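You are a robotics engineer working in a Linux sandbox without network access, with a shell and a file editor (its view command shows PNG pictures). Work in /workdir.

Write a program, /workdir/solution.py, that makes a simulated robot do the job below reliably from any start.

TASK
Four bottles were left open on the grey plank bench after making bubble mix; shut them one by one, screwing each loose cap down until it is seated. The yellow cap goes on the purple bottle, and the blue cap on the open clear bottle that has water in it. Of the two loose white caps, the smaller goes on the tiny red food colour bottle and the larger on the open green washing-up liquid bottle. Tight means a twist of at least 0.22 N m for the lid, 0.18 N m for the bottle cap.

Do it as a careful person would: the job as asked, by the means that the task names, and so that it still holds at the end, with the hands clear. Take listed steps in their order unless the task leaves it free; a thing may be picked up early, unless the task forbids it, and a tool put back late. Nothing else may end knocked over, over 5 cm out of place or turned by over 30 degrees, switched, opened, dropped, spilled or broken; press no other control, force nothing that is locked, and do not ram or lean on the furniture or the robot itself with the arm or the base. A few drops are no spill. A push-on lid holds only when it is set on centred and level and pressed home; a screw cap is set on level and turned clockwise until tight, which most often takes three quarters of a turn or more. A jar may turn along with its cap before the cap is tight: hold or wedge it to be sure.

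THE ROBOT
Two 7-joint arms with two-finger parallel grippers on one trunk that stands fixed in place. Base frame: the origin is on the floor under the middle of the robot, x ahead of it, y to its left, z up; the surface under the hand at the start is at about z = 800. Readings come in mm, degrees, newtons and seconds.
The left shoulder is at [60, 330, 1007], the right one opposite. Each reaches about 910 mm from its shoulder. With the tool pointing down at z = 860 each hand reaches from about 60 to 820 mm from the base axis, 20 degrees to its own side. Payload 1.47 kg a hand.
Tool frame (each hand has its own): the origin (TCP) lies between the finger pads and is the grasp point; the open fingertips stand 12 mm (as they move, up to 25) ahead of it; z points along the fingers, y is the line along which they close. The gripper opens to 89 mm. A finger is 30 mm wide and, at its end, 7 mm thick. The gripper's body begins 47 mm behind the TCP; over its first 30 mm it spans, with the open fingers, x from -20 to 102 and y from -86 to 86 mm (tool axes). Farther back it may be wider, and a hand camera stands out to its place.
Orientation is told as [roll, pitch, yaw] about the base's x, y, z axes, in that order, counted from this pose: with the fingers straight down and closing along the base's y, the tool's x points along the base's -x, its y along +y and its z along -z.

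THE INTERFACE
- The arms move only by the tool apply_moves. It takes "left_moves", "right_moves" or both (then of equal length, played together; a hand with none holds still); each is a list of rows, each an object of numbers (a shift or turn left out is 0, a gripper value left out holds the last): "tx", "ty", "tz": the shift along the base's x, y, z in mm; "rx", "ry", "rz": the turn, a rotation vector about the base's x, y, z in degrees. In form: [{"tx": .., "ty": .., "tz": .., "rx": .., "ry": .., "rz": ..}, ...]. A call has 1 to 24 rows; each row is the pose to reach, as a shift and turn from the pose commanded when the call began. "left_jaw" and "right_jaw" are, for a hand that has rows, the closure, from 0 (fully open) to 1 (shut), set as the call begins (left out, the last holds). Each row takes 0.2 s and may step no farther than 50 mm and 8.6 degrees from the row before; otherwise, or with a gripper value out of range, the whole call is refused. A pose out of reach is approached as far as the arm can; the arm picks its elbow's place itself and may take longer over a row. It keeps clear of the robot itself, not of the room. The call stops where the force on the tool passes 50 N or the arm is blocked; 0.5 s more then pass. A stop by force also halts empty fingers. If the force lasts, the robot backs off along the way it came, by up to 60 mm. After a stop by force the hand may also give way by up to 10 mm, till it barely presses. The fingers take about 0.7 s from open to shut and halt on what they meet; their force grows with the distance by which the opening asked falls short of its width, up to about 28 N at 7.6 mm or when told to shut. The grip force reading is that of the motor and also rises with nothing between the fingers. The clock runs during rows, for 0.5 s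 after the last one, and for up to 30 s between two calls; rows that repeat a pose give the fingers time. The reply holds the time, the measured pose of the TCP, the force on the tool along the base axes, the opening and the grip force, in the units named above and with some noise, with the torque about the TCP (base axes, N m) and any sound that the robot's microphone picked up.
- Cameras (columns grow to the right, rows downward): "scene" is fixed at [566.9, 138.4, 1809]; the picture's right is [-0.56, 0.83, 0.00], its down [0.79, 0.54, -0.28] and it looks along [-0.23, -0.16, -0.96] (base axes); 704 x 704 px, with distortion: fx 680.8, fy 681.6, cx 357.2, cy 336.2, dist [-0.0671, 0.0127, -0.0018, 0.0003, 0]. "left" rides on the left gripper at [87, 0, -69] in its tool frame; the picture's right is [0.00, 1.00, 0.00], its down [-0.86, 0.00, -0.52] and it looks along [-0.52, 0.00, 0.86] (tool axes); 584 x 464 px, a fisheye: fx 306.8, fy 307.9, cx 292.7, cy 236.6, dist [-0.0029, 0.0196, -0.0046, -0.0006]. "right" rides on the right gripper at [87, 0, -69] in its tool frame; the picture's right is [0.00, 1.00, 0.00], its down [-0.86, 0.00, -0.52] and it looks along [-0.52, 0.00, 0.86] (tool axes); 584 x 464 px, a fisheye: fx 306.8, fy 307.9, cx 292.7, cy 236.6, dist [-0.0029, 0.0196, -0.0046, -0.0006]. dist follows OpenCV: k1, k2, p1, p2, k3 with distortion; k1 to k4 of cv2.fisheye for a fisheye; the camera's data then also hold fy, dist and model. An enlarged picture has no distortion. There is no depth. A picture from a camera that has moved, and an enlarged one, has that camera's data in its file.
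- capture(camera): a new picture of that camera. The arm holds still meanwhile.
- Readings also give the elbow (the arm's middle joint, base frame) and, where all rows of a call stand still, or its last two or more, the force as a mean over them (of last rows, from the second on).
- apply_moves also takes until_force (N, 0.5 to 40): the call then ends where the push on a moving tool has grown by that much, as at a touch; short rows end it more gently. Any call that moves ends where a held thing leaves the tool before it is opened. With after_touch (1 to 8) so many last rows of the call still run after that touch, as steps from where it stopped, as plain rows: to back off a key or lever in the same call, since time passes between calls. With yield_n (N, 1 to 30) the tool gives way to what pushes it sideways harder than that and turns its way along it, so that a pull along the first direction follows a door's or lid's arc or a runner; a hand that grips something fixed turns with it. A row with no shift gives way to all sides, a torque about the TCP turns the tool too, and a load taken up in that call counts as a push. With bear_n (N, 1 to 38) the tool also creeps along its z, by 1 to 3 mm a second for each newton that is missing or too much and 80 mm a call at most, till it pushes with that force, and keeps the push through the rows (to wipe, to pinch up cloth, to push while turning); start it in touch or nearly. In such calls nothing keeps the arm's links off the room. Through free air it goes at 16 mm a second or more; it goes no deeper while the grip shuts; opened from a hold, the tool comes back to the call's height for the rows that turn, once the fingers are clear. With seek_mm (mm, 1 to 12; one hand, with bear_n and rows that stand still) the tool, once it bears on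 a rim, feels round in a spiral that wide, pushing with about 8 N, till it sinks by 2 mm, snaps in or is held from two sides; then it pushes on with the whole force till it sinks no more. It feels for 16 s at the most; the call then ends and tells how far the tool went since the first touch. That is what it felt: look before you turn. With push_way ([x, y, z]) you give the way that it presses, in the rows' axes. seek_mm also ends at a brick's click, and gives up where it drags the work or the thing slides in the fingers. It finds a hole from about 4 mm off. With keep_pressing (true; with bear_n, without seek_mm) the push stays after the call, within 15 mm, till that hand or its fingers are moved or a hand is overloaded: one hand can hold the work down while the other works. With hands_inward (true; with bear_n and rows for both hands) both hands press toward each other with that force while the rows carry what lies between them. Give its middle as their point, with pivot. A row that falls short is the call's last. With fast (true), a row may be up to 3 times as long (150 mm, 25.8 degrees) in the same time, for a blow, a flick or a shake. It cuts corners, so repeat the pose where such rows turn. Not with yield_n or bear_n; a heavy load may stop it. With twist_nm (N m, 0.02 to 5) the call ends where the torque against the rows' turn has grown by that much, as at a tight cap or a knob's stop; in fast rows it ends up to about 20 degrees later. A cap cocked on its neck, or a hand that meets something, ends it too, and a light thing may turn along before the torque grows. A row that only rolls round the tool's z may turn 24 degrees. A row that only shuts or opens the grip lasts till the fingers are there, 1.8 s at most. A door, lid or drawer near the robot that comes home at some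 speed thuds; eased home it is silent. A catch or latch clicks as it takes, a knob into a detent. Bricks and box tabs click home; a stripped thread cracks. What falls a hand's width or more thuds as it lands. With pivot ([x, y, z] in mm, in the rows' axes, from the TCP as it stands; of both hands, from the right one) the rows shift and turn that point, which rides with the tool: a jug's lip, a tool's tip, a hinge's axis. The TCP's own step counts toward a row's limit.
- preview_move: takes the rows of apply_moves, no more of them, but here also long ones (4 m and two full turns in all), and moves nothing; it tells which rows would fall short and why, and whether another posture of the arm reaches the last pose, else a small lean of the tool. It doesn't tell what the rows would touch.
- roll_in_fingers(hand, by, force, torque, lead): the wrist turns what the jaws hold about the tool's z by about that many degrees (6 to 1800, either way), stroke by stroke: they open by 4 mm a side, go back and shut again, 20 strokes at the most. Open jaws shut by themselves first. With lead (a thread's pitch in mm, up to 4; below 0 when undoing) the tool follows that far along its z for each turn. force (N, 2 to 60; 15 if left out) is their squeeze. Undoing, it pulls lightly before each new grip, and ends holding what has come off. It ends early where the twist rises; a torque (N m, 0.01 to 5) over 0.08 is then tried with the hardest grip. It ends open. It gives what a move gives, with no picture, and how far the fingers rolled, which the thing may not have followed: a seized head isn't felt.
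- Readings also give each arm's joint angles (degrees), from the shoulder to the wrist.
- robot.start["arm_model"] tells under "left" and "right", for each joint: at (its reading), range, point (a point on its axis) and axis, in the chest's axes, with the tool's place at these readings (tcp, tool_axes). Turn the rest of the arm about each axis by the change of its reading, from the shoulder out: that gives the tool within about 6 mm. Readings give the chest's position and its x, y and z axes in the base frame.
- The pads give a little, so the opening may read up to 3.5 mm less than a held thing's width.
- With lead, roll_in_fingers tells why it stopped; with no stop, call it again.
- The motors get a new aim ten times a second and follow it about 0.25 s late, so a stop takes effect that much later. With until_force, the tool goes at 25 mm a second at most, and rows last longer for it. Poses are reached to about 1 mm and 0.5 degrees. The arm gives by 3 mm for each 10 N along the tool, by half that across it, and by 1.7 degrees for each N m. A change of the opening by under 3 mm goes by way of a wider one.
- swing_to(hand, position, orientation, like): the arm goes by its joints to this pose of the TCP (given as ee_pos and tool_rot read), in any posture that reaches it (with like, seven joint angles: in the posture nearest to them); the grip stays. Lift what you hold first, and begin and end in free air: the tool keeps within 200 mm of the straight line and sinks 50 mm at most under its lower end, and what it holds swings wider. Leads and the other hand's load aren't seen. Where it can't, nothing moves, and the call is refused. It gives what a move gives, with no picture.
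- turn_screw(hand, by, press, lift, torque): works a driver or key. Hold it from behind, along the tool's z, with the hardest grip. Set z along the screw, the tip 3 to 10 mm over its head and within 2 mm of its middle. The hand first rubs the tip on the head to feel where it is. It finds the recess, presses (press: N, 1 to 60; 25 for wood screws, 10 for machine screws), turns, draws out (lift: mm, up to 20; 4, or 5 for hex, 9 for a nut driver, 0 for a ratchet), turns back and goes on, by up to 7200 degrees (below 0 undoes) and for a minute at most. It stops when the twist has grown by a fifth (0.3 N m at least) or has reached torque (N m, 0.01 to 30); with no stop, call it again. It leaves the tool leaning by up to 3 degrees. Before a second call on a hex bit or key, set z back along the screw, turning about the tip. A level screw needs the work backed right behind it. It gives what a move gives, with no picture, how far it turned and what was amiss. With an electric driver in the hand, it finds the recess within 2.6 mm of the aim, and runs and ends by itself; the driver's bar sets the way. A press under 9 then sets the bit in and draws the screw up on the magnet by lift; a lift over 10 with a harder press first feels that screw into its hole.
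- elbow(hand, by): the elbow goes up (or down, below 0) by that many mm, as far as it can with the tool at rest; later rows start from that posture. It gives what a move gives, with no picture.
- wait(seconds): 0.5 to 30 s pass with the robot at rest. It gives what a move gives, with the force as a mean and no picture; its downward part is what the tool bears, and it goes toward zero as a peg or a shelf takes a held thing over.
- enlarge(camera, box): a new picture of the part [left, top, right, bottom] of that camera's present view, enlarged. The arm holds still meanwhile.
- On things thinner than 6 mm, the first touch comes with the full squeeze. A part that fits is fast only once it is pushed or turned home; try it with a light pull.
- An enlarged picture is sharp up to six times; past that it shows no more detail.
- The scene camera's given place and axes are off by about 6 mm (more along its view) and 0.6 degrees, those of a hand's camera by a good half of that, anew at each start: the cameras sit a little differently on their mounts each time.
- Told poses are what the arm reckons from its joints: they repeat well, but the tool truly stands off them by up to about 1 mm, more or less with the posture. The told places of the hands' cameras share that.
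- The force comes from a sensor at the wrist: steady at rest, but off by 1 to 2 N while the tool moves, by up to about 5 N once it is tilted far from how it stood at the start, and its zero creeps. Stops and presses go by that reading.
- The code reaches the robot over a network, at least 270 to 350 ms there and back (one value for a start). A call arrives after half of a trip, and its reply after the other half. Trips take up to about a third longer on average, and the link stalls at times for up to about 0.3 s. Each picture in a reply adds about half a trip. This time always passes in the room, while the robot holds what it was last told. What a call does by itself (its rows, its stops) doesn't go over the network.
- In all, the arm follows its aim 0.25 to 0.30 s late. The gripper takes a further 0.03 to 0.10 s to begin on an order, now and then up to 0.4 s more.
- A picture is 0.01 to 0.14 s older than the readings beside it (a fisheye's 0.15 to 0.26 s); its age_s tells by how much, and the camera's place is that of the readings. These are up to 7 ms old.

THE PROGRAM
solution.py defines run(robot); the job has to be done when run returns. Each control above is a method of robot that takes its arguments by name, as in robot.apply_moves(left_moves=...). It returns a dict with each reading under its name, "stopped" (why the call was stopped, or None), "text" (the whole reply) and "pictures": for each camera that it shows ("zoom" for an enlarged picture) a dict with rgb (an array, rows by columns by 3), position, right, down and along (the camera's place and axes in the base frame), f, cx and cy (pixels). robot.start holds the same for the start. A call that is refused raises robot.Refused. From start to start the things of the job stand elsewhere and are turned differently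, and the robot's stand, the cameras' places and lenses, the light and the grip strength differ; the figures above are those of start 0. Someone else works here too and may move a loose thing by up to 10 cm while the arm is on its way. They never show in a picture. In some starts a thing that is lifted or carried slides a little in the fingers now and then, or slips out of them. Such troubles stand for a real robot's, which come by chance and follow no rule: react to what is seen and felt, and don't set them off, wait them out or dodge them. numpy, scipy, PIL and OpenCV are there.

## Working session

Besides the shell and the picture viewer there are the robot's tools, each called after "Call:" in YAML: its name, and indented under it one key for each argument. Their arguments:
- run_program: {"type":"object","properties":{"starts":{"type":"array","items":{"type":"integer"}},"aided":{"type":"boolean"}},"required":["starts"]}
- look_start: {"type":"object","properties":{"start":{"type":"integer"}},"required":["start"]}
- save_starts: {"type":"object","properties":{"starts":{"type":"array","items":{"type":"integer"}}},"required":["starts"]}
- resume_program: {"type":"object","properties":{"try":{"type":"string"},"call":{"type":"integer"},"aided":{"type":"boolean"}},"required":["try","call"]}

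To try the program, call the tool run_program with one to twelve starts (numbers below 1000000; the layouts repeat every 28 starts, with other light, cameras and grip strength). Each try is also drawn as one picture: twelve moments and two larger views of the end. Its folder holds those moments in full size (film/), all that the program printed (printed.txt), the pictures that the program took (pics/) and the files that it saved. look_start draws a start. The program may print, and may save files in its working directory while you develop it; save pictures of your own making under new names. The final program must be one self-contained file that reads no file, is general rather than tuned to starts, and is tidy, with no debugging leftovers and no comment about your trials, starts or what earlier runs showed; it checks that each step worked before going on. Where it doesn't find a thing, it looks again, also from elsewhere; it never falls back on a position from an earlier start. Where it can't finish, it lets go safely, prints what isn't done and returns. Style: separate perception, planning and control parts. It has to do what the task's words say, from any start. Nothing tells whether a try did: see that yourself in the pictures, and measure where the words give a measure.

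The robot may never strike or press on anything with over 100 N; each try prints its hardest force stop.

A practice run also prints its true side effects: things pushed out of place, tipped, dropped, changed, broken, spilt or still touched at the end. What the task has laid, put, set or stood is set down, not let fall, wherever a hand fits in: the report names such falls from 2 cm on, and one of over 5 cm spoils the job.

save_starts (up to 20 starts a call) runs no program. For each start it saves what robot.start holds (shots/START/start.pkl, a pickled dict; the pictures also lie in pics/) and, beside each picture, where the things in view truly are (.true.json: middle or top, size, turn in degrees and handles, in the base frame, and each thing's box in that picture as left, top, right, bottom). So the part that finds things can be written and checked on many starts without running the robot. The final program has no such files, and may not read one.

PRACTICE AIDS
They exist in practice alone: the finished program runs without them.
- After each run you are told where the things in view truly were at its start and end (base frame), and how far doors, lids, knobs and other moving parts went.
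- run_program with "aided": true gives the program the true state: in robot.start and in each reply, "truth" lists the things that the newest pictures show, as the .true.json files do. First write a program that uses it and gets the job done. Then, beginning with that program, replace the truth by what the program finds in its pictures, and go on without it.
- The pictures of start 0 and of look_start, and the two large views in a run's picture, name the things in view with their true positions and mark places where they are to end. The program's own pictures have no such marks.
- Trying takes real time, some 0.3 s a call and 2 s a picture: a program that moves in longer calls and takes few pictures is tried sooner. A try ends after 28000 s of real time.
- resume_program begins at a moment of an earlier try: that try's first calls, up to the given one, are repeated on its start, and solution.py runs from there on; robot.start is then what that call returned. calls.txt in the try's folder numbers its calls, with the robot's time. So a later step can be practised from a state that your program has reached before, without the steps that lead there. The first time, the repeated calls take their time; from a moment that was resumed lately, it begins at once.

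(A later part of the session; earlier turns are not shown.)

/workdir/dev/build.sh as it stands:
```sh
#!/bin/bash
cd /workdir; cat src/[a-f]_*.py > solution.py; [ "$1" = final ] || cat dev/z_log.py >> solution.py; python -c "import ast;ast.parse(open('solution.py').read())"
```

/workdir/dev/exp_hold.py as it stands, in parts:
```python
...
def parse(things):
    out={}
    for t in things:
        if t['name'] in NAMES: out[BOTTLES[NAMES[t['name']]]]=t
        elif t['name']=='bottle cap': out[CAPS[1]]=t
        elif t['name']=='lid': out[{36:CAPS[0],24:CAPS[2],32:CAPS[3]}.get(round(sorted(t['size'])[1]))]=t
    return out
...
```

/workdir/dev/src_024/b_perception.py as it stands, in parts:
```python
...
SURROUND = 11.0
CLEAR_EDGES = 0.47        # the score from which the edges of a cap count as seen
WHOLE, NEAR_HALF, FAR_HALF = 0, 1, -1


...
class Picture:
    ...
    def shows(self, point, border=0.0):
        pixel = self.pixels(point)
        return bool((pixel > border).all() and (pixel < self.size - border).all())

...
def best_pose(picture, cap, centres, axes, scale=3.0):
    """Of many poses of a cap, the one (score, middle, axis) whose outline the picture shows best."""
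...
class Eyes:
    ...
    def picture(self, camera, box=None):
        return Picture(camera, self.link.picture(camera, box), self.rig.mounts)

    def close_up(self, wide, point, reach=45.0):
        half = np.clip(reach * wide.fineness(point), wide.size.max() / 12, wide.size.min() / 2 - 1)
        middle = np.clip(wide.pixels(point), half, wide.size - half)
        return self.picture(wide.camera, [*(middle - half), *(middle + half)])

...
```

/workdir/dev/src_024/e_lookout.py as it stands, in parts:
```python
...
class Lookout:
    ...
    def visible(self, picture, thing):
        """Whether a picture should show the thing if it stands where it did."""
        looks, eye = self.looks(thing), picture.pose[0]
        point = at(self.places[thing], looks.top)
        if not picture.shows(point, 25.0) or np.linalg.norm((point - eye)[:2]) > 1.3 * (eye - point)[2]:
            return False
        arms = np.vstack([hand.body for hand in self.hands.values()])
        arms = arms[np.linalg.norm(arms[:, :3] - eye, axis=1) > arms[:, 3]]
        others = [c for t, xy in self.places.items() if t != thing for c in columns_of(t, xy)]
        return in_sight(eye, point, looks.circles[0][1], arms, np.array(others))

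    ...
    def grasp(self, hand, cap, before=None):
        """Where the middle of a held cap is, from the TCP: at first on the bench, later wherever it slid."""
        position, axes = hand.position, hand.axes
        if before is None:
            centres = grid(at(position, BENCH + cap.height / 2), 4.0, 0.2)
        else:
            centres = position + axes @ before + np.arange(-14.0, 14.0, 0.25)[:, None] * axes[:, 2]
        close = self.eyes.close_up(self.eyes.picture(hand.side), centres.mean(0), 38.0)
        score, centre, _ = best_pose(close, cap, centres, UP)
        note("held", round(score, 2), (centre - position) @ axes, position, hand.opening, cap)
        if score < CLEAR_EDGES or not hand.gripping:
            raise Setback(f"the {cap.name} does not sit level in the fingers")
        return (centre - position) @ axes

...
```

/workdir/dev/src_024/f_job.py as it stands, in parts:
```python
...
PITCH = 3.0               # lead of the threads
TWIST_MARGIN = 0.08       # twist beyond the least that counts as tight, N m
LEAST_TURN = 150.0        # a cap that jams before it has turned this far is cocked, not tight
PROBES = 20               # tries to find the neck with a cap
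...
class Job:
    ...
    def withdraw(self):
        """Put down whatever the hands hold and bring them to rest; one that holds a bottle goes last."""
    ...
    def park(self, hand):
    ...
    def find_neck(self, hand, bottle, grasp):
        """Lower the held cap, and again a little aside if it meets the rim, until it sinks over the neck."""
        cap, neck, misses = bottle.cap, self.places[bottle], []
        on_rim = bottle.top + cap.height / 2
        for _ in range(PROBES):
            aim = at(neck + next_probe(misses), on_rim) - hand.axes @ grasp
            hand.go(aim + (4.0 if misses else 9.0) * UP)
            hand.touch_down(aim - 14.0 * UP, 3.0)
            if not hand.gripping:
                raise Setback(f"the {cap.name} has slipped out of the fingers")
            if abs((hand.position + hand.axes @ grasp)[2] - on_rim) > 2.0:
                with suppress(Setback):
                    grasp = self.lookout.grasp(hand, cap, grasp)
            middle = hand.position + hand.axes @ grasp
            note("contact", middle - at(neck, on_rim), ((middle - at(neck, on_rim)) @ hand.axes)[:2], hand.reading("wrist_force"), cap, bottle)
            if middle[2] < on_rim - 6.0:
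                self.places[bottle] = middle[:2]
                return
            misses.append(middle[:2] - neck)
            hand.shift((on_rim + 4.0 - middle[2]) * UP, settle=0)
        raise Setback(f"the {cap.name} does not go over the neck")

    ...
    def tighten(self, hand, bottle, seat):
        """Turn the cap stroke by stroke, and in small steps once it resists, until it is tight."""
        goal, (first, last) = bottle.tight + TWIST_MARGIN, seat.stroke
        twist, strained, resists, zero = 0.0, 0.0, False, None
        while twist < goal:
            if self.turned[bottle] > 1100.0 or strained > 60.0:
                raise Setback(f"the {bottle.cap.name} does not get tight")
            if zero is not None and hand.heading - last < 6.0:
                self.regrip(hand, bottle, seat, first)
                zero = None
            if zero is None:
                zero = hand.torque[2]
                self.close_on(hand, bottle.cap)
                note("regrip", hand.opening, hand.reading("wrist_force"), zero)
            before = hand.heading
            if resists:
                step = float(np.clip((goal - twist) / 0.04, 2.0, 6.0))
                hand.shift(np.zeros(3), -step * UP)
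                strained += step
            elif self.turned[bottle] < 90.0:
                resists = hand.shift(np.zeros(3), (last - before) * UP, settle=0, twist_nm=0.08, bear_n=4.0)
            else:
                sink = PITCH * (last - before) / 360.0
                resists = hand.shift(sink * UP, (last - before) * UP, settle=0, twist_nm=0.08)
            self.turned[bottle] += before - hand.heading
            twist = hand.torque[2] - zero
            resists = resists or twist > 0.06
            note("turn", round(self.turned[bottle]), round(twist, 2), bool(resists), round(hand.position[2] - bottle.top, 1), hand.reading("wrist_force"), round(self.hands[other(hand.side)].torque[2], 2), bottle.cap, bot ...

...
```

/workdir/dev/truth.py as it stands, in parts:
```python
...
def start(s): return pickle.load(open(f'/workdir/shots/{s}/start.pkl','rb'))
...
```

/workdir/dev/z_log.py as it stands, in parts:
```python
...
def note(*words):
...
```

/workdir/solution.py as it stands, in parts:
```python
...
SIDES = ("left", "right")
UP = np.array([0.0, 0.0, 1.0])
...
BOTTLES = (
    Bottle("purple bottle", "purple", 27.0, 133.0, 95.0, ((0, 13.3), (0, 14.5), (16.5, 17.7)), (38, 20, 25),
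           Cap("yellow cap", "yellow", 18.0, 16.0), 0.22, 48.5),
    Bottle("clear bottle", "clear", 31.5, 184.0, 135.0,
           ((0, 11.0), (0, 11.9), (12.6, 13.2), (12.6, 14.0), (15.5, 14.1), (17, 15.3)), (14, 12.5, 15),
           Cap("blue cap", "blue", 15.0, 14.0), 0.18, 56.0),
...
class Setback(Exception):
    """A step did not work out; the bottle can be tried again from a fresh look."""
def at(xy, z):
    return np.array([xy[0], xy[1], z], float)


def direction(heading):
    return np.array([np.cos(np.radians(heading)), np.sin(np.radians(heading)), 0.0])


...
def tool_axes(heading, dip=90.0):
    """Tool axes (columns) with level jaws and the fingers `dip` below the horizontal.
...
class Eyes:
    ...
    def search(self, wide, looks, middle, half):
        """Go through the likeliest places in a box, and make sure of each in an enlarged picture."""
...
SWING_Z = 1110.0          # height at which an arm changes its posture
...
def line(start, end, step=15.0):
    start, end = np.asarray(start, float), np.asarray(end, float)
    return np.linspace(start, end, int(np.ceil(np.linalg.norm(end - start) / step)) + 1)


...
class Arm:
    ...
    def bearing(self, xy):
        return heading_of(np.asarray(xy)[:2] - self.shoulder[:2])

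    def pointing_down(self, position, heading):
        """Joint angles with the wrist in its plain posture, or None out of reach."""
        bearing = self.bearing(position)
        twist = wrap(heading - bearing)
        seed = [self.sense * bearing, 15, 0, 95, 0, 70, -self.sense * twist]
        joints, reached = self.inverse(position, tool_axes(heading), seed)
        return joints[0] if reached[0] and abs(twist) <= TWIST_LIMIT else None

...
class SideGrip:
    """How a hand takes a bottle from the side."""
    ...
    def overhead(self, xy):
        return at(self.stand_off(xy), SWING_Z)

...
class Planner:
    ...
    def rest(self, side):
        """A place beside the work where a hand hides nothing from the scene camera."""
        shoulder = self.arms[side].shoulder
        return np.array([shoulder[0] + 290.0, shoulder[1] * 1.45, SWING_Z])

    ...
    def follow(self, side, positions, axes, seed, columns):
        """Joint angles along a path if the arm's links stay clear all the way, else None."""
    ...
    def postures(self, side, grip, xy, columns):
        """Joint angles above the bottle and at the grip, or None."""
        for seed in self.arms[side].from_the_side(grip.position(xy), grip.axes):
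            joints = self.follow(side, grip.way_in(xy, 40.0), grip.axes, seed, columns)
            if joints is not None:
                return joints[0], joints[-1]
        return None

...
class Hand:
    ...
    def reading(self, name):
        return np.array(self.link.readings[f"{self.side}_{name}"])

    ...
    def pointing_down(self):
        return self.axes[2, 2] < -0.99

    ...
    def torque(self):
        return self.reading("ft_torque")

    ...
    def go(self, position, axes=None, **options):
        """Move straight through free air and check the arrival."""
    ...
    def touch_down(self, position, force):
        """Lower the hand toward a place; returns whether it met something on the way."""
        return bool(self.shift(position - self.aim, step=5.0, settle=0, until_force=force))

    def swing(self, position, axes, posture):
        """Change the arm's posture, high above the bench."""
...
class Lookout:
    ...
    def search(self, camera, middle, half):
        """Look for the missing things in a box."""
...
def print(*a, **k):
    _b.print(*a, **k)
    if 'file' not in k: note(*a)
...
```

```bash
cd /workdir && ls runs/ | tr '\n' ' '; ls runs/025_start13; cat dev/exp_hold.py | head -60; cat dev/x1.py dev/x2.py dev/x3.py dev/x4.py; grep -ril -E "crush|dent|squirt|squeez" runs/*/printed.txt | head
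```

```text
003_start0 004_start2 005_start2 006_start2 007_start2 008_start2 009_start2 010_start2 012_start2 013_start2 014_start2 015_start2 016_start2 017_start2 017_start3 017_start4 017_start5 017_start6 017_start7 018_start0 018_start1 018_start3 018_start6 019_start1 019_start10 019_start11 019_start12 019_start15 019_start16 019_start18 019_start20 019_start21 019_start6 019_start8 019_start9 020_start1 020_start16 020_start18 020_start22 020_start23 020_start24 020_start25 020_start6 021_start0 021_start1 021_start18 021_start6 022_start18 022_start24 022_start3 022_start6 023_start10 023_start14 023_start4 023_start8 024_start13 024_start17 024_start19 024_start26 025_start1 025_start13 025_start16 025_start2 025_start27 025_start5 025_start6 025_start7 calls.txt
film
film.png
log.txt
pics
printed.txt
solution.py
import pickle,time
NAMES={'food colour bottle':2,'washing-up liquid bottle':3,'empty plastic bottle':1,'bubble mix bottle':0}
def parse(things):
    out={}
    for t in things:
        if t['name'] in NAMES: out[BOTTLES[NAMES[t['name']]]]=t
        elif t['name']=='bottle cap': out[CAPS[1]]=t
        elif t['name']=='lid': out[{36:CAPS[0],24:CAPS[2],32:CAPS[3]}.get(round(sorted(t['size'])[1]))]=t
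    return out
def run(robot):
    np.set_printoptions(precision=1,suppress=True,linewidth=200)
    link=Link(robot); pl=Planner(robot.start); H={s:Hand(link,s,pl.arms[s]) for s in SIDES}
    T=parse(robot.start['truth']); P={k:np.array(v['centre'][:2]) for k,v in T.items()}
    def shot(name,cam):
        r=link.call('capture',camera=cam); T.update(parse(r['truth'])); pickle.dump(dict(r['pictures'][cam]),open(name+'.pkl','wb'))
    def rest(s):
        p=pl.rest(s); H[s].swing(p,tool_axes(0),pl.arms[s].pointing_down(p,0))
    def info(b): return [(T[k]['centre'],T[k]['yaw'],T[k]['tilt']) for k in (b,b.cap)]
    for s in SIDES: rest(s)
    for b in [BOTTLES[2],BOTTLES[1]]:
        plan=next(pl.hold(b,P,[])); h=H[plan.holder]; c=H[other(plan.holder)]; g=plan.grip; cap=b.cap
        pk=pl.pick(c.side,cap,P[cap],pl.obstacles(P,[],(cap,)))
        print(b.name,plan.holder,g.heading,plan.stroke,plan.route,pk)
        c.face(at(P[cap],TRAVEL_Z),pk.heading,opening=pk.opening); c.go(pk.position(cap,P[cap]),within=0.5); print('cap',c.shut())
        c.go(at(P[cap],TRAVEL_Z)); c.face(at(pl.rest(c.side),TRAVEL_Z),np.mean(plan.stroke))
        h.swing(g.overhead(P[b]),g.axes,plan.posture); print('planned',plan.posture,'got',h.reading('joint angles'))
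        h.go(g.stand_off(P[b]),g.axes,opening=g.opening); shot(b.colour+'_off',h.side)
        h.go(g.position(P[b]),g.axes,within=1,step=10); print('planned',pl.way_in(h.side,g,P[b],np.empty((0,4)))[1],'got',h.reading('joint angles'))
        print('bottle',h.shut(),h.reading('wrist_force'),h.reading('finger_force')); shot(b.colour+'_held',h.side); print(info(b))
        xy=np.array(T[b]['centre'][:2]); seat=at(xy,b.top+SEAT_RISE+CAP_GRIP)
        c.face(at(xy,TRAVEL_Z),plan.stroke[0]); c.go(seat+HOVER*UP,within=0.4); shot(b.colour+'_hover',c.side)
        print(c.toward(seat-8*UP,step=5,until_force=4),c.position,seat); shot(b.colour+'_on',h.side); shot(b.colour+'_sc','scene'); print(info(b))
        span=plan.stroke[0]-plan.stroke[1]; total=0; z=c.position[2]; done=False
        for k in range(12):
            tq=[]
            for i in range(int(span//15)):
                st=c.play([[0,0,0,0,0,-15]]*3,**({'bear_n':4} if k==0 else {})); total+=15
                tq.append(float(c.reading('ft_torque')[2]))
                if st: print(st)
                if len(tq)>2 and min(tq[-3:])>0.25: done=True; break
            shot(b.colour+'_k%d'%k,c.side); print(total,tq,c.position,c.reading('wrist_force'),info(b), link.readings.get('sound',''))
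            z=c.position[2]
            c.open_to(2*cap.radius+10)
            if done or total>800: break
            c.face(at(xy,z),plan.stroke[0],within=0.6); c.shut()
        c.go(at(xy,TRAVEL_Z)); c.face(pl.rest(c.side),0)
        h.open_to(g.opening); h.go(g.stand_off(xy),step=15); h.go(g.overhead(xy)); rest(h.side)
        del P[cap]
def run(robot):
    import time; t0=time.time()
    link=Link(robot); link.call('wait',seconds=0.5)
    class A: 
        def bearing(self,p): return 12.0
    h=Hand(link,'right',A()); b=BOTTLES[0]; xy=np.array([492.2,-239.7]); seat=b.top+SEAT_RISE+CAP_GRIP; ax=tool_axes(101.8)
    for off in [(0,0),(1,0),(-1,0),(0,1),(0,-1),(2,0),(-2,0),(0,2),(0,-2)]:
        h.go(at(xy+off,seat+13),ax,within=0.25); p0=h.position
        h.shift([0,0,-9],step=3,until_force=3)
        note(off,p0-at(xy,seat),h.position-at(xy,seat),h.reading('wrist_force'),time.time()-t0)
    h.go(at(xy+[2.5,1],seat+13),ax,within=0.25); h.shift([0,0,-9],step=3,until_force=3)
    r=link.call('apply_moves',right_moves=[{}]*3,bear_n=6,seek_mm=4); note(r['stopped'],r['text'][:300],h.position-at(xy,seat),h.reading('wrist_force'),b,b.cap,time.time()-t0)
    r=link.call('apply_moves',right_moves=[{'rz':-15*i} for i in range(1,13)],bear_n=4,twist_nm=0.1); note(r['stopped'],h.position-at(xy,seat),h.reading('wrist_force'),time.time()-t0)
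    h.open_to(46); h.play([[0,0,0,0,0,22.5*i] for i in range(1,9)]); note(h.position-at(xy,seat),h.heading); h.shut()
    h.play([[0,0,-3*8*i/360,0,0,-8*i] for i in range(1,23)],twist_nm=0.08); note(h.heading,h.reading('ft_torque')*100,time.time()-t0)
    for i in range(14):
        h.play([[0,0,0,0,0,-3]]*2); note(round(h.heading,1),h.reading('ft_torque')*100,b,b.cap)
    note(time.time()-t0)
def run(robot):
    import time; t0=time.time()
    link=Link(robot); pl=Planner(robot.start); h=Hand(link,'right',pl.arms['right']); ax=tool_axes(60)
    xy=np.array([600.,-150]); h.face(at(xy,1120),60)
    for rep in range(2):
        out=[]; z=1120
        for dz in (20,8,5,5,5,5):
            z-=dz; h.shift([*(xy-h.position[:2]),-dz],Rotation.from_matrix(ax@h.axes.T).as_rotvec(degrees=True)*(dz==20),step=10,settle=1); out.append(h.position-at(xy,z))
        print('staged',*out, h.reading('tool_rot'))
        xy=xy+[-20,35]; h.face(at(xy,1120),60)
    p=h.position; c=np.zeros(3); out=[]
    for d in [(0,0,0),(0,0,0),(.5,0,0),(.5,0,0),(.5,0,0),(-.5,0,0),(-.5,0,0),(-.5,0,0),(0,.5,0),(0,.5,0),(0,.5,0),(0,-.5,0),(0,-.5,0),(0,-.5,0)]:
        h.play([[*d,0,0,0]]*2); c+=d; out.append(h.position-p-c)
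    print('small',*out); print(t0,time.time()-t0,link.readings['t'])
def run(robot):
    link=Link(robot); pl=Planner(robot.start); H={s:Hand(link,s,pl.arms[s]) for s in SIDES}
    for h in H.values():
        p=pl.rest(h.side); h.swing(p,tool_axes(0.),h.arm.pointing_down(p,0.))
    link.picture('scene'); P={k:np.array(v['centre'][:2]) for k,v in _T.items()}
    for cap in CAPS:
        if cap not in P: continue
        h=H['right' if P[cap][1]<0 else 'left']; pk=pl.pick(h.side,cap,P)
        if not pk: continue
        xy=P[cap]; h.face(at(xy,TRAVEL_Z),pk.heading,opening=pk.opening); link.picture(h.side); xy=np.array(_T[cap]['centre'][:2])
        h.go(at(xy,cap.top+CAP_GRIP)); h.open_to(0.); link.picture(h.side)
        last=[np.array([0,0,20.])]; t0=_NOW[0]
        def log(w):
            r=(np.array(_T[cap]['centre'])-h.position)@h.axes
            if np.linalg.norm(r-last[0])>1.8:
                note(cap.name,w,'after %.0fs'%(_NOW[0]-t0),r,'tilt',_T[cap].get('tilt'),'w',h.opening,h.position)
                if h.opening>10:
                    wide=Picture(h.side,link.picture(h.side),Rig().mounts); Eyes(link).close_up(wide,h.position-13*UP,35.)
            last[0]=r
        try:
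            for z in (870,940,1045): h.go(at(xy,z)); log('lift')
            for k in range(3):
                h.face(at(xy+[120,0],1045),pk.heading); log('out')
                h.face(at(xy+[120,0],1045),pk.heading-40*np.sign(pk.heading-h.arm.bearing(xy))); log('turn')
                link.call('wait',seconds=3); log('wait')
                h.face(at(xy,1045),pk.heading); log('back')
            h.go(at(xy,cap.top+CAP_GRIP+14)); log('down'); h.touch_down(at(xy,cap.top+5),3.); log('touch')
        except Setback as e: log('setback'); link.call('wait',seconds=2); link.picture('scene'); note(cap.name,'ends',cap,'hand',h.position)
        h.open_to(pk.opening); h.rise(TRAVEL_Z)
        if cap in (CAPS[1],CAPS[3]): h.face(pl.rest(h.side),0.)
SOFT=True
def run(robot):
    link=Link(robot); pl=Planner(robot.start); H={s:Hand(link,s,pl.arms[s]) for s in SIDES}
    for h in H.values():
        p=pl.rest(h.side); h.swing(p,tool_axes(0.),h.arm.pointing_down(p,0.))
    link.picture('scene'); P={k:np.array(v['centre'][:2]) for k,v in _T.items()}
    for cap in CAPS[:2]:
        link.picture('scene'); P={k:np.array(v['centre'][:2]) for k,v in _T.items()}
        h=H['right']; pk=pl.pick(h.side,cap,P)
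        if not pk: continue
        xy=P[cap]; h.face(at(xy,TRAVEL_Z),pk.heading,opening=pk.opening); link.picture(h.side); xy=np.array(_T[cap]['centre'][:2])
        h.go(at(xy,cap.top+CAP_GRIP)); h.open_to(2*cap.radius-2.5 if SOFT else 0.); link.picture(h.side)
        last=[np.array([0,0,20.])]; t0=_NOW[0]; f=h.reading('finger_force')
        def log(w):
            r=(np.array(_T[cap]['centre'])-h.position)@h.axes
            if np.linalg.norm(r-last[0])>1.8: note(cap.name,w,'after %.0fs'%(_NOW[0]-t0),r,'tilt',_T[cap].get('tilt'),'w',h.opening,f,h.position,round(h.heading))
            last[0]=r
        try:
            for z in (870,940,1045): h.go(at(xy,z)); log('lift')
            for k in range(6):
                h.face(at(xy+[120,0],1045),pk.heading); log('out')
                h.face(at(xy,1045),pk.heading); log('back')
            h.go(at(xy,cap.top+CAP_GRIP+14)); log('down'); h.touch_down(at(xy,cap.top+5),3.); log('touch')
        except Setback as e:
            log('setback'); p=h.position; h.face(pl.rest(h.side),0.); link.picture('scene'); note(cap.name,'ends',cap,'hand',p); return
        h.open_to(pk.opening); h.rise(TRAVEL_Z); h.face(pl.rest(h.side),0.)
```

```bash
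cd /workdir && for d in runs/0{03,04,05,06,07,08,09,10,12,13,14,15,16}_* runs/017_start2 runs/018_start0 runs/019_start1 runs/020_start1 runs/021_start0; do echo "$d: $(grep -n -i -E 'squeeze' $d/solution.py | head -3 | cut -c1-150 | tr '\n' '|')"; done; grep -h -i -E "hold|bottle [0-9]" runs/0{03,04,05,06,07,08,09,10,12,13,14,15,16}_*/printed.txt | cut -c1-200 | head -30; python - <<'E'
import glob,re
for d in sorted(glob.glob('/workdir/runs/02[245]_*')):
    L=open(d+'/log.txt').read().splitlines(); out=[]; cur=None
    for l in L:
        if 'PLAN screw' in l: cur=[l.split('screw ')[1].split()[0]]; out.append(cur)
        if ' turn ' in l and cur is not None:
            y=[float(v) for v in re.findall(r'y(-?[\d.]+) t',l)]; m=re.search(r'turn (-?\d+) (\S+)',l)
            if len(y)==2: cur.append((int(m[1]),float(m[2]),*y))
    for c in out:
        if c[0]=='clear' and len(c)>1:
            t0=c[1]; print(d[-12:],' '.join(f"{t0[0]+((-(a-b)+(t0[2]-t0[3]))%360):.0f}:{tw:.2f}({(b-t0[3]+180)%360-180:.0f})" for t,tw,a,b in c[2:]))
E
```

```text
runs/003_start0: 
runs/004_start2: 
runs/005_start2: 
runs/006_start2: 
runs/007_start2: 
runs/008_start2: 
runs/009_start2: 
runs/010_start2: 
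runs/012_start2: 48:    squeeze: float        # opening that is asked of the holding hand: soft bottles take no full grip|961:        hand.open_to(bottle.squeeze)|972:        hand.open_to(grip.bottle.squeeze)|
runs/013_start2: 48:    squeeze: float        # opening that is asked of the holding hand: soft bottles take no full grip|961:        hand.open_to(bottle.squeeze)|972:        hand.open_to(grip.bottle.squeeze)|
runs/014_start2: 48:    squeeze: float        # opening that is asked of the holding hand: soft bottles take no full grip|971:        hand.open_to(bottle.squeeze)|982:        hand.open_to(grip.bottle.squeeze)|
runs/015_start2: 48:    squeeze: float        # opening that is asked of the holding hand: soft bottles take no full grip|976:        hand.open_to(bottle.squeeze)|987:        hand.open_to(grip.bottle.squeeze)|
runs/016_start2: 48:    squeeze: float        # opening that is asked of the holding hand: soft bottles take no full grip|
runs/017_start2: 48:    squeeze: float        # opening that is asked of the holding hand: soft bottles take no full grip|
runs/018_start0: 50:    squeeze: float        # opening that is asked of the holding hand: soft bottles take no full grip|1205:            self.squeeze(hand, bottle)|1218:    def squeeze(self, hand, bottle):|
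runs/019_start1: 50:    squeeze: float        # opening that is asked of the holding hand: soft bottles take no full grip|
runs/020_start1: 50:    squeeze: float        # opening that is asked of the holding hand: soft bottles take no full grip|
runs/021_start0: 52:    squeeze: float        # opening that is asked of the holding hand: soft bottles take no full grip|1438:        self.squeeze(hand, bottle)|1441:    def squeeze(self, hand, bottle):|
bottle 29.5 [-0.9 -1.5 -1.4] 22.7
bottle 53.6 [-1.9  0.2  2. ] 20.9
[27 55s] purple bottle 4 [ 492.2 -239.9] [0.3 0.2] <pur [ 492. -239.  866.] y69.0 t0>
[27 55s] clear bottle 1 [498. -19.2] [0. 0.] <cle [498. -18. 892.] y136.0 t0>
[27 55s] red bottle 4 [574.4 209.4] [0.2 0.2] <red [574. 210. 836.] y-22.0 t0>
[27 55s] green bottle 3 [652.6 34. ] [0.2 0.3] <gre [652.  35. 881.] y17.0 t0>
[27 54s] purple bottle 4 [ 492.1 -239.8] [0.2 0.2] <pur [ 492. -239.  866.] y69.0 t0>
[27 54s] clear bottle 1 [497.8 -19. ] [0. 0.] <cle [498. -18. 892.] y136.0 t0>
[27 54s] red bottle 4 [574.4 209.5] [0.1 0.2] <red [574. 210. 836.] y-22.0 t0>
[27 54s] green bottle 3 [652.  34.4] [0. 0.2] <gre [652.  35. 881.] y17.0 t0>
[50 90s] holding 51.8 9.1 [-1.7 0.  1.4] <pur [ 492. -239.  866.] y69.0 t0>
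[27 56s] purple bottle 4 [ 492.3 -239.8] [0.1 0.1] <pur [ 492. -239.  866.] y69.0 t0>
[27 56s] clear bottle 1 [498.1 -19.1] [0. 0.] <cle [498. -18. 892.] y136.0 t0>
[27 56s] red bottle 4 [574.4 209.4] [0.1 0.1] <red [574. 210. 836.] y-22.0 t0>
[27 56s] green bottle 1 [652.1 34. ] [0. 0.] <gre [652.  35. 881.] y17.0 t0>
[53 97s] holding 51.8 9.2 [-1.7 -0.2 1.5] <pur [ 492. -239.  866.] y69.0 t0>
/022_start18 340:0.00(0) 344:0.17(0) 345:0.19(-1) 347:0.20(-1) 349:0.23(-1) 350:0.24(-1) 352:0.25(-1) 353:0.26(-1)
/022_start24 338:-0.06(-1) 344:0.18(-1) 345:0.19(-2) 345:0.15(-4) 346:0.08(-6) 347:0.19(-9) 348:0.25(-10) 350:0.25(-10) 352:0.28(-10)
s/022_start3 338:-0.10(0) 344:0.16(0) 346:0.20(0) 348:0.22(0) 350:0.25(0) 352:0.26(0)
s/022_start6 337:0.06(0) 342:0.10(0) 346:0.15(0) 348:0.16(0) 350:0.21(0) 352:0.25(0) 354:0.29(0)
/024_start17 338:-0.13(0) 343:0.13(-1) 346:0.19(-1) 348:0.22(-1) 349:0.23(-1) 351:0.26(-1)
/024_start19 338:0.02(-1) 343:0.16(-1) 346:0.15(-1) 348:0.21(-1) 350:0.22(-1) 351:0.23(-1) 352:0.22(-1) 354:0.25(-1) 354:0.07(-2) 356:0.28(-3)
/024_start26 338:-0.06(0) 343:0.17(-1) 345:0.20(-1) 347:0.22(-1) 349:0.25(-1) 351:0.27(-1)
s/025_start1 340:0.06(0) 343:0.14(-1) 346:0.20(-1) 348:0.22(-1) 349:0.24(-1) 351:0.26(-1)
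/025_start13 336:-0.07(1) 341:0.13(0) 344:0.19(0) 346:0.21(0) 349:0.22(-1) 349:0.18(-2) 349:0.14(-4) 350:0.15(-6) 350:0.18(-9) 350:0.26(-10)
/025_start16 338:-0.11(0) 343:0.20(-1) 344:0.21(-1) 346:0.21(-1) 348:0.26(-1)
s/025_start2 339:-0.08(1) 344:0.12(0) 347:0.20(0) 349:0.21(0) 349:0.18(-1) 350:0.19(-2) 353:0.25(-2) 354:0.26(-3)
/025_start27 339:-0.12(1) 344:0.18(0) 346:0.21(0) 348:0.17(0) 349:0.17(0) 351:0.24(0) 352:0.29(0)
s/025_start5 337:-0.09(0) 343:0.15(0) 345:0.18(0) 348:0.22(0) 349:0.23(0) 350:0.25(-1) 352:0.28(-1)
s/025_start6 338:-0.08(0) 344:0.17(0) 346:0.17(0) 348:0.21(0) 348:0.08(0) 352:0.24(0) 354:0.29(0)
s/025_start7 340:-0.04(0) 346:0.18(0) 348:0.18(0) 349:0.17(0) 350:0.17(-1) 350:0.15(-2) 350:0.15(-4) 350:0.05(-6) 352:0.28(-8)
```

```bash
cd /workdir && cut -c1-400 runs/003_start0/printed.txt | head -30; for r in 004 005 006 007 008 009 010; do echo == $r; tail -4 runs/${r}_start2/printed.txt | cut -c1-250; done; python - <<'E'
import pickle
s=pickle.load(open('/workdir/shots/13/start.pkl','rb')); print([k for k in s])
E
cat shots/13/pics/*scene.true.json | head -c 1500
```

```text
1.2791669368743896 dict_keys(['stopped', 'text', 't', 'left_ee_pos', 'left_tool_rot', 'left_wrist_force', 'left_ft_torque', 'left_width', 'left_finger_force', 'left_joint angles', 'left_elbow', 'right_ee_pos', 'right_tool_rot', 'right_wrist_force', 'right_ft_torque', 'right_width', 'right_finger_force', 'right_joint angles', 'right_elbow', "left joints allow a turn about the tool's z of", 'chest p
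left_ee_pos: [369.0, 131.1, 1200.0]
left_tool_rot: [-0.1, 0.0, 0.0]
left_wrist_force: [-0.2, -0.2, -0.1]
left_ft_torque: [0.03, -0.03, 0.0]
left_width: 88.9
left_finger_force: 0.1
left_joint angles: [53.9, -16.6, -16.2, 94.3, -4.6, 101.6, -142.5]
left_elbow: [51.0, 366.9, 1301.9]
right_ee_pos: [335.4, -202.0, 1224.3]
right_tool_rot: [0.0, 0.0, 0.0]
right_wrist_force: [-0.1, 0.4, -0.2]
right_ft_torque: [-0.06, -0.02, 0.0]
right_width: 88.9
right_finger_force: 0.1
right_joint angles: [69.9, -30.0, -26.5, 97.0, -13.7, 109.8, -138.0]
right_elbow: [45.9, -436.9, 1283.8]
left joints allow a turn about the tool's z of: [30.0, -330.0]
chest position: [-0.1, -0.0, 1006.9]
chest axes: [[1.0, 0.0, 0.0], [0.0, 1.0, -0.0001], [0.0, 0.0001, 1.0]]
{'stopped': None, 'text': 'left hand would fall short: row 1 (row 1: the arm is stretched; short by 293.0 mm and 0.0 degrees; no clear posture reaches the last pose from here)', 'left hand would fall short': 'row 1 (row 1: the arm is stretched; short by 293.0 mm and 0.0 degrees; no clear posture reaches the last pose from here)', 'pictures': {}}
['Refused', 'start']
Traceback (most recent call last):
  File "solution.py", line 15, in run
    shot('a','left',[200,100,380,280])
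    ~~~~^^^^^^^^^^^^^^^^^^^^^^^^^^^^^^
== 004
15.6 None [599.5, -49.8, 1150.0] [-90.1, 22.9, 0.0] 29.5 [-6.5, 21.7, 27.5, 96.2, 89.9, 68.4, 175.5] [-1.1, -0.8, 0.2] [0.03, 0.0, 0.16]
18.7 None [599.5, -49.9, 1150.0] [-90.1, 22.8, 0.0] 88.6 [-6.5, 21.7, 27.5, 96.2, 89.9, 68.4, 175.4] [-1.4, -0.3, 0.2] [0.04, 0.0, 0.2]
20.3 None [599.4, -50.1, 1148.6] [-90.1, 22.8, 0.0] 88.6 [-6.5, 21.8, 27.5, 96.3, 90.0, 68.4, 175.3] [-1.2, -0.3, 0.0] [-0.01, 0.0, 0.19]
23.0 None [599.4, -50.1, 1148.7] [-90.1, 23.2, 0.0] 30.2 [-6.5, 21.8, 27.5, 96.3, 90.0, 68.4, 175.7] [-1.5, -0.6, 0.3] [0.05, 0.0, 0.24]
== 005
chest position: [0.0, 0.1, 1006.9]
chest axes: [[1.0, 0.0, 0.0], [0.0, 1.0, 0.0], [0.0, 0.0, 1.0]]
fingers rolled: 90.0
strokes: 2
== 006
           ~~~~~~~~~~~~^^
Refused: row 1 steps farther than a row can; nothing moved
== 007
 34.4  [467.1, -70.1, 1150.5] [-82.0, -90.0, -8.3] 29.9 0.1 [-1.3, -0.4, 0.3] [0.04, 0.0, 0.19] 
 36.6  [466.9, -70.3, 1150.2] [89.9, 0.0, -179.8] 29.9 0.0 [-1.7, -0.5, 0.1] [0.02, 0.0, 0.28] 
 38.8  [467.1, -70.1, 1150.4] [-151.7, 90.0, -61.6] 29.9 0.1 [-1.2, -0.5, 0.8] [0.1, -0.01, 0.19] 
68.60288977622986
== 008
360 [-0.02, 0.0, 0.0, -0.01, -0.01, 0.0, 0.0, -0.01, -0.01, 0.0, 0.14, 0.17] [500.  -18.  998.9] [-0.7  0.  -3.8] [([500.0, -18.0, 893.0], 134.0, 0), ([500.0, -17.0, 980.0], -88.0, 0)] 
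540 [0.34, 0.18, 0.31, 0.43, 0.24, 0.28, 0.38, 0.18, 0.28, 0.41, 0.16, 0.32] [499.8 -18.  998.4] [-0.8 -1.3 -0.4] [([499.0, -17.0, 892.0], 128.0, 0), ([499.0, -17.0, 979.0], -100.0, 0)] 
720 [0.38, 0.16, 0.28, 0.45, 0.18, 0.3, 0.34, 0.14, 0.28, 0.39, 0.18, 0.3] [499.8 -17.9 999.3] [-0.3 -1.6 -0.6] [([499.0, -17.0, 892.0], 128.0, 0), ([499.0, -17.0, 979.0], -100.0, 0)] 
900 [0.32, 0.18, 0.32, 0.41, 0.2, 0.31, 0.34, 0.18, 0.33, 0.4, 0.17, 0.29] [499.7 -18.1 998.9] [-0.5 -2.  -0.4] [([499.0, -17.0, 892.0], 128.0, 0), ([499.0, -16.0, 979.0], -100.0, 1)] 
== 009
52.9 19.2 [490.8, -15.7, 848.5] [349.8, -411.8, 1045.6]
== 010
52 57.6 13.4 [-2.1, -0.5, 2.1] {'stopped': None, 't': 191.0}
51 56.9 13.9 [-1.4, -0.7, 1.9] {'stopped': None, 't': 194.5}
50 56.5 13.8 [-1.5, -0.3, 2.0] {'stopped': None, 't': 198.5}
48 54.4 14.0 [-0.6, -0.2, 1.8] {'stopped': None, 't': 202.4, 'heard': 'crack'}
['stopped', 'text', 't', 'left_ee_pos', 'left_tool_rot', 'left_wrist_force', 'left_ft_torque', 'left_width', 'left_finger_force', 'left_joint angles', 'left_elbow', 'right_ee_pos', 'right_tool_rot', 'right_wrist_force', 'right_ft_torque', 'right_width', 'right_finger_force', 'right_joint angles', 'right_elbow', 'chest position', 'chest axes', 'pictures', 'arm_model']
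{"time_s": 0.0, "things": [{"name": "food colour bottle", "centre": [562.0, 194.0, 836.0], "size": [30.0, 30.0, 73.0], "yaw": 163.0, "tilt": 0, "foot_top_z": [800.0, 873.0], "box": [479, 498, 505, 520]}, {"name": "washing-up liquid bottle", "centre": [501.0, 93.0, 881.0], "size": [56.0, 56.0, 163.0], "yaw": -87.0, "tilt": 0, "foot_top_z": [800.0, 963.0], "box": [416, 420, 463, 467]}, {"name": "empty plastic bottle", "centre": [605.0, -60.0, 892.0], "size": [63.0, 63.0, 184.0], "yaw": 68.0, "tilt": 0, "foot_top_z": [800.0, 984.0], "box": [284, 456, 335, 506]}, {"name": "bubble mix bottle", "centre": [536.0, -265.0, 866.0], "size": [54.0, 54.0, 133.0], "yaw": 126.0, "tilt": 0, "foot_top_z": [800.0, 933.0], "box": [165, 368, 214, 413]}, {"name": "lid", "centre": [440.0, 200.0, 808.0], "size": [32.0, 32.0, 16.0], "yaw": -90.0, "tilt": 0, "foot_top_z": [800.0, 816.0], "box": [506, 418, 529, 441]}, {"name": "lid", "centre": [440.0, 60.0, 808.0], "size": [24.0, 24.0, 16.0], "yaw": -90.0, "tilt": 0, "foot_top_z": [800.0, 816.0], "box": [417, 392, 434, 409]}, {"name": "bottle cap", "centre": [440.0, -230.0, 807.0], "size": [30.0, 30.0, 14.0], "yaw": -90.0, "tilt": 0, "foot_top_z": [800.0, 814.0], "box": [229, 330, 250, 352]}, {"name": "lid", "centre": [440.0, -90.0, 808.0], "size": [36.0, 36.0, 16.0], "yaw": -90.0, "tilt": 0, "foot_top_z": [800.0, 816.0], "box": [317, 357, 341, 383]}]}
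```

```bash
cd /workdir && python - <<'E'
import re
def sub(path,a,b):
    s=open(path).read(); assert s.count(a)==1,(path,a,s.count(a)); open(path,'w').write(s.replace(a,b))
sub('src/e_lookout.py','''        position, axes = hand.position, hand.axes
        if before is None:''','''        wide = self.eyes.picture(hand.side)
        position, axes = hand.position, hand.axes
        if before is None:''')
sub('src/e_lookout.py','''        close = self.eyes.close_up(self.eyes.picture(hand.side), centres.mean(0), 38.0)
        score, centre, _ = best_pose(close, cap, centres, UP)''','''        score, centre, _ = best_pose(self.eyes.close_up(wide, centres.mean(0), 38.0), cap, centres, UP)''')
sub('src/e_lookout.py','if score < CLEAR_EDGES or not hand.gripping:','if score < FAINT_EDGES or not hand.gripping:')
sub('src/b_perception.py','''CLEAR_EDGES = 0.47        # the score from which the edges of a cap count as seen
''','''CLEAR_EDGES = 0.47        # the score from which the edges of a cap count as seen
FAINT_EDGES = 0.3         # and those of a cap that the fingers feel, and shade
''')
sub('src/e_lookout.py','picture.shows(point, 25.0)','picture.shows(point, 60.0)')
sub('src/f_job.py','''            hand.touch_down(aim - 14.0 * UP, 3.0)
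''','''            met = hand.touch_down(aim - 14.0 * UP, 3.0)
''')
sub('src/f_job.py','''            if middle[2] < on_rim - 6.0:
''','''            if middle[2] < on_rim - 12.0 and not met:
                raise Setback(f"the {cap.name} meets no neck")
            if middle[2] < on_rim - 4.5:
''')
sub('src/f_job.py','''        goal, (first, last) = bottle.tight + TWIST_MARGIN, seat.stroke
        twist, strained, resists, zero = 0.0, 0.0, False, None
        while twist < goal:
            if self.turned[bottle] > 1100.0 or strained > 60.0:''','''        first, last = seat.stroke
        twist, strained, resists, zero = 0.0, 0.0, False, None
        while twist < (goal := bottle.tight + np.interp(strained, *TWIST_MARGINS)):
            if self.turned[bottle] > 1100.0 or strained > 45.0:''')
sub('src/f_job.py','''            twist = hand.torque[2] - zero
''','''            twist = max(twist, hand.torque[2] - zero)
''')
sub('src/f_job.py','''TWIST_MARGIN = 0.08       # twist beyond the least that counts as tight, N m
''','''# Degrees turned against resistance, and the extra twist (N m) asked by then: less, once a grip begins to slip.
TWIST_MARGINS = (24.0, 34.0), (0.08, 0.035)
''')
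E
cat > dev/x7.py <<'E'

def run(robot):
    job=Job(robot); job.withdraw(); rng=np.random.default_rng(); pl=job.planner; cols=np.zeros((0,4)); n=0
    while n<45:
        side=SIDES[rng.integers(2)]; hand=job.hands[side]
        xy=rng.uniform([420,-320],[750,320]); grip=SideGrip(BOTTLES[0],rng.uniform(-96,96))
        if abs(grip.heading-hand.arm.bearing(xy))>75: continue
        p=pl.postures(side,grip,xy,cols)
        if p is None: continue
        n+=1
        try: hand.swing(grip.overhead(xy),grip.axes,p[0])
        except Setback as e:
            note('FORTH',side,xy,grip.heading,p[0],e)
            for k,via in enumerate([at(hand.arm.shoulder[:2]+0.75*(xy-hand.arm.shoulder[:2]),SWING_Z+60)]):
                try:
                    hand.swing(via,tool_axes(hand.arm.bearing(via)),hand.arm.pointing_down(via,hand.arm.bearing(via)) if hand.arm.pointing_down(via,hand.arm.bearing(via)) is not None else p[0])
                    hand.swing(grip.overhead(xy),grip.axes,p[0]); note('  via ok')
                except Setback as e: note('  via failed',e)
        goal=xy+rng.uniform(-150,150,2)
        try:
            if not hand.pointing_down and pl.follow(side,line(grip.overhead(xy),grip.overhead(goal),40),grip.axes,p[0],cols) is not None: hand.go(grip.overhead(goal))
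        except Setback as e: note('go',e)
        try: job.park(hand); note('ok',side)
        except Setback as e:
            note('BACK',side,hand.aim,grip.heading,hand.reading('joint angles'),e)
            here=hand.aim.copy(); sh=hand.arm.shoulder[:2]
            for k,via in enumerate([at(sh+450*direction(hand.arm.bearing(here))[:2],SWING_Z+40),at((here+pl.rest(side))/2,SWING_Z+40),at(here,SWING_Z+40)]):
                b=hand.arm.bearing(via); q=hand.arm.pointing_down(via,b)
                if q is None: note('  none',k); continue
                try: hand.swing(via,tool_axes(b),q); note('  via ok',k); job.park(hand); break
                except Setback as e: note('  via failed',k,e)
E
cat src/[a-f]_*.py dev/z_log.py dev/x7.py > solution.py; python -c "import ast;ast.parse(open('solution.py').read())"
```

```text
(no output)
```

Call:
run_program:
  starts: [13,2,5,7]
  aided: true

```text
start 13: the program ran to its end; ended at 388 s after 134 calls; force stops 0; side effects: none; picture: runs/026_start13/film.png
truly, at the start (base frame, mm): food colour bottle middle [562.0, 194.0, 836.0], turned 163.0 degrees; washing-up liquid bottle middle [501.0, 93.0, 881.0], turned -87.0 degrees; empty plastic bottle middle [605.0, -60.0, 892.0], turned 68.0 degrees; bubble mix bottle middle [536.0, -265.0, 866.0], turned 126.0 degrees; lid middle [440.0, 200.0, 808.0], turned -90.0 degrees; lid middle [440.0, 60.0, 808.0], turned -90.0 degrees; bottle cap middle [440.0, -230.0, 807.0], turned -90.0 degrees; lid middle [440.0, -90.0, 808.0], turned -90.0 degrees
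truly, at the end (base frame, mm): food colour bottle middle [562.0, 194.0, 836.0], turned 163.0 degrees; washing-up liquid bottle middle [501.0, 93.0, 881.0], turned -87.0 degrees; empty plastic bottle middle [605.0, -60.0, 892.0], turned 68.0 degrees; bubble mix bottle middle [536.0, -265.0, 866.0], turned 126.0 degrees; bottle cap middle [440.0, -230.0, 807.0], turned -90.0 degrees; lid middle [440.0, 200.0, 808.0], turned -90.0 degrees; bottle base middle [655.0, 500.0, 812.0], turned -80.0 degrees; sponge middle [660.0, -550.0, 816.0]
truly, parts that move: hand pump plunger slides from 0 (shut) to 50 (open) mm: -0 at the start, -0 to -0 on the way, -0 at the end; air pump dial turns from 0 (shut) to 90 (open) degrees: 0 at the start, 0 to 0 on the way, 0 at the end

start 2: the program ran to its end; ended at 401 s after 131 calls; force stops 0; side effects: none; picture: runs/026_start2/film.png
truly, at the start (base frame, mm): food colour bottle middle [574.0, 210.0, 836.0], turned -22.0 degrees; washing-up liquid bottle middle [652.0, 35.0, 881.0], turned 17.0 degrees; empty plastic bottle middle [498.0, -18.0, 892.0], turned 136.0 degrees; bubble mix bottle middle [492.0, -239.0, 866.0], turned 69.0 degrees; lid middle [390.0, 200.0, 808.0], turned -90.0 degrees; bottle cap middle [390.0, -230.0, 807.0], turned -90.0 degrees; lid middle [390.0, 60.0, 808.0], turned -90.0 degrees; lid middle [390.0, -90.0, 808.0], turned -90.0 degrees
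truly, at the end (base frame, mm): food colour bottle middle [574.0, 210.0, 836.0], turned -22.0 degrees; washing-up liquid bottle middle [652.0, 35.0, 881.0], turned 17.0 degrees; empty plastic bottle middle [498.0, -18.0, 892.0], turned 136.0 degrees; bubble mix bottle middle [492.0, -239.0, 866.0], turned 69.0 degrees; bottle cap middle [390.0, -230.0, 807.0], turned -90.0 degrees; bottle base middle [605.0, 500.0, 812.0], turned -80.0 degrees; sponge middle [610.0, -550.0, 816.0]; lid middle [390.0, 200.0, 808.0], turned -90.0 degrees
truly, parts that move: air pump dial turns from 0 (shut) to 90 (open) degrees: 0 at the start, 0 to 0 on the way, 0 at the end; hand pump plunger slides from 0 (shut) to 50 (open) mm: -0 at the start, -0 to -0 on the way, -0 at the end

start 5: the program ran to its end; ended at 389 s after 132 calls; force stops 0; side effects: none; picture: runs/026_start5/film.png
truly, at the start (base frame, mm): food colour bottle middle [721.0, 170.0, 836.0], turned 70.0 degrees; washing-up liquid bottle middle [716.0, 48.0, 881.0], turned 102.0 degrees; empty plastic bottle middle [577.0, -131.0, 892.0], turned -53.0 degrees; bubble mix bottle middle [591.0, -308.0, 866.0], turned -41.0 degrees; bottle cap middle [490.0, -230.0, 807.0], turned -90.0 degrees; lid middle [490.0, -90.0, 808.0], turned -90.0 degrees; lid middle [490.0, 200.0, 808.0], turned -90.0 degrees; lid middle [490.0, 60.0, 808.0], turned -90.0 degrees
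truly, at the end (base frame, mm): food colour bottle middle [721.0, 170.0, 836.0], turned 70.0 degrees; washing-up liquid bottle middle [716.0, 48.0, 881.0], turned 102.0 degrees; empty plastic bottle middle [577.0, -131.0, 892.0], turned -53.0 degrees; bubble mix bottle middle [591.0, -308.0, 866.0], turned -41.0 degrees; bottle cap middle [490.0, -230.0, 807.0], turned -90.0 degrees; lid middle [490.0, 200.0, 808.0], turned -90.0 degrees
truly, parts that move: hand pump plunger slides from 0 (shut) to 50 (open) mm: -0 at the start, -0 to -0 on the way, -0 at the end; air pump dial turns from 0 (shut) to 90 (open) degrees: 0 at the start, 0 to 0 on the way, 0 at the end

start 7: the program ran to its end; ended at 381 s after 132 calls; force stops 0; side effects: none; picture: runs/026_start7/film.png
truly, at the start (base frame, mm): food colour bottle middle [570.0, 84.0, 836.0], turned -112.0 degrees; washing-up liquid bottle middle [700.0, 34.0, 881.0], turned -42.0 degrees; empty plastic bottle middle [638.0, -80.0, 892.0], turned 159.0 degrees; bubble mix bottle middle [576.0, -269.0, 866.0], turned -150.0 degrees; lid middle [440.0, 150.0, 808.0], turned -90.0 degrees; lid middle [440.0, 10.0, 808.0], turned -90.0 degrees; lid middle [440.0, -140.0, 808.0], turned -90.0 degrees; bottle cap middle [440.0, -280.0, 807.0], turned -90.0 degrees
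truly, at the end (base frame, mm): food colour bottle middle [570.0, 84.0, 836.0], turned -112.0 degrees; washing-up liquid bottle middle [700.0, 34.0, 881.0], turned -42.0 degrees; empty plastic bottle middle [638.0, -80.0, 892.0], turned 159.0 degrees; bubble mix bottle middle [576.0, -269.0, 866.0], turned -150.0 degrees; bottle cap middle [440.0, -280.0, 807.0], turned -90.0 degrees; bottle base middle [655.0, 450.0, 812.0], turned -80.0 degrees; sponge middle [660.0, -600.0, 816.0]
truly, parts that move: air pump dial turns from 0 (shut) to 90 (open) degrees: 0 at the start, 0 to 0 on the way, 0 at the end; hand pump plunger slides from 0 (shut) to 50 (open) mm: -0 at the start, -0 to -0 on the way, -0 at the end
```

```bash
cd /workdir; dev/build.sh; cat runs/026_*/log.txt | grep -c " ok "; cat runs/026_*/log.txt | grep -v -E "s\] ok " | cut -c1-220
```

```text
180
[62 173s] BACK right [ 402.3 224.7 1110.2] 16.79096607949276 [ 64.6 10.2  7.6 106.5 -92.2 53.3 112. ] swing_to was refused: it found no way there; nothing moved
[63 177s]  via ok 0
[37 114s] JUMP small white cap [1095.0, -162.0, 868.0] [390.0, 60.0, 808.0] 0 hands [[350.1, 478.3, 1109.6], [660.5, 62.3, 1110.0]]
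[40 123s] JUMP small white cap [1095.0, -162.0, 868.0] [390.0, 60.0, 808.0] 0 hands [[446.1, 255.9, 1109.9], [350.1, -478.4, 1110.1]]
[60 183s] JUMP small white cap [1095.0, -162.0, 868.0] [390.0, 60.0, 808.0] 0 hands [[568.3, 275.9, 1110.0], [349.5, -478.6, 1110.1]]
[110 334s] JUMP red bottle [574.0, 210.0, 836.0] [1095.0, -224.0, 836.0] 0 hands [[350.1, 478.6, 1110.1], [808.6, -201.1, 1109.6]]
[110 334s] JUMP red bottle [1095.0, -224.0, 836.0] [1095.0, -162.0, 836.0] 0 hands [[350.1, 478.6, 1110.1], [808.6, -201.1, 1109.6]]
[111 338s] JUMP red bottle [1095.0, -162.0, 836.0] [574.0, 210.0, 836.0] 0 hands [[350.0, 478.7, 1110.1], [350.0, -478.2, 1109.4]]
[115 351s] JUMP small white cap [1095.0, -162.0, 868.0] [390.0, 60.0, 808.0] 0 hands [[349.9, 478.8, 1110.1], [430.7, 75.8, 1109.7]]
[21 60s] JUMP red bottle [570.0, 84.0, 836.0] [1145.0, -212.0, 836.0] 0 hands [[350.1, 478.4, 1110.0], [807.3, -190.7, 1110.2]]
[21 60s] JUMP red bottle [1145.0, -212.0, 836.0] [1145.0, -274.0, 836.0] 0 hands [[350.1, 478.4, 1110.0], [807.3, -190.7, 1110.2]]
[22 63s] JUMP red bottle [1145.0, -274.0, 836.0] [570.0, 84.0, 836.0] 0 hands [[350.2, 478.1, 1110.0], [349.7, -477.7, 1109.4]]
[23 66s] JUMP small white cap [1145.0, -274.0, 868.0] [440.0, 10.0, 808.0] 0 hands [[476.8, -222.6, 1110.2], [350.6, -478.6, 1109.5]]
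[125 360s] JUMP red bottle [570.0, 84.0, 836.0] [1145.0, -212.0, 836.0] 0 hands [[349.9, 478.4, 1110.2], [808.1, -203.5, 1109.8]]
[125 360s] JUMP red bottle [1145.0, -212.0, 836.0] [1145.0, -274.0, 836.0] 0 hands [[349.9, 478.4, 1110.2], [808.1, -203.5, 1109.8]]
[126 363s] JUMP red bottle [1145.0, -274.0, 836.0] [570.0, 84.0, 836.0] 0 hands [[350.0, 478.4, 1110.1], [349.5, -478.8, 1109.8]]
[127 367s] JUMP small white cap [1145.0, -274.0, 868.0] [440.0, 10.0, 808.0] 0 hands [[349.9, 478.4, 1110.2], [431.1, -12.8, 1109.9]]
```

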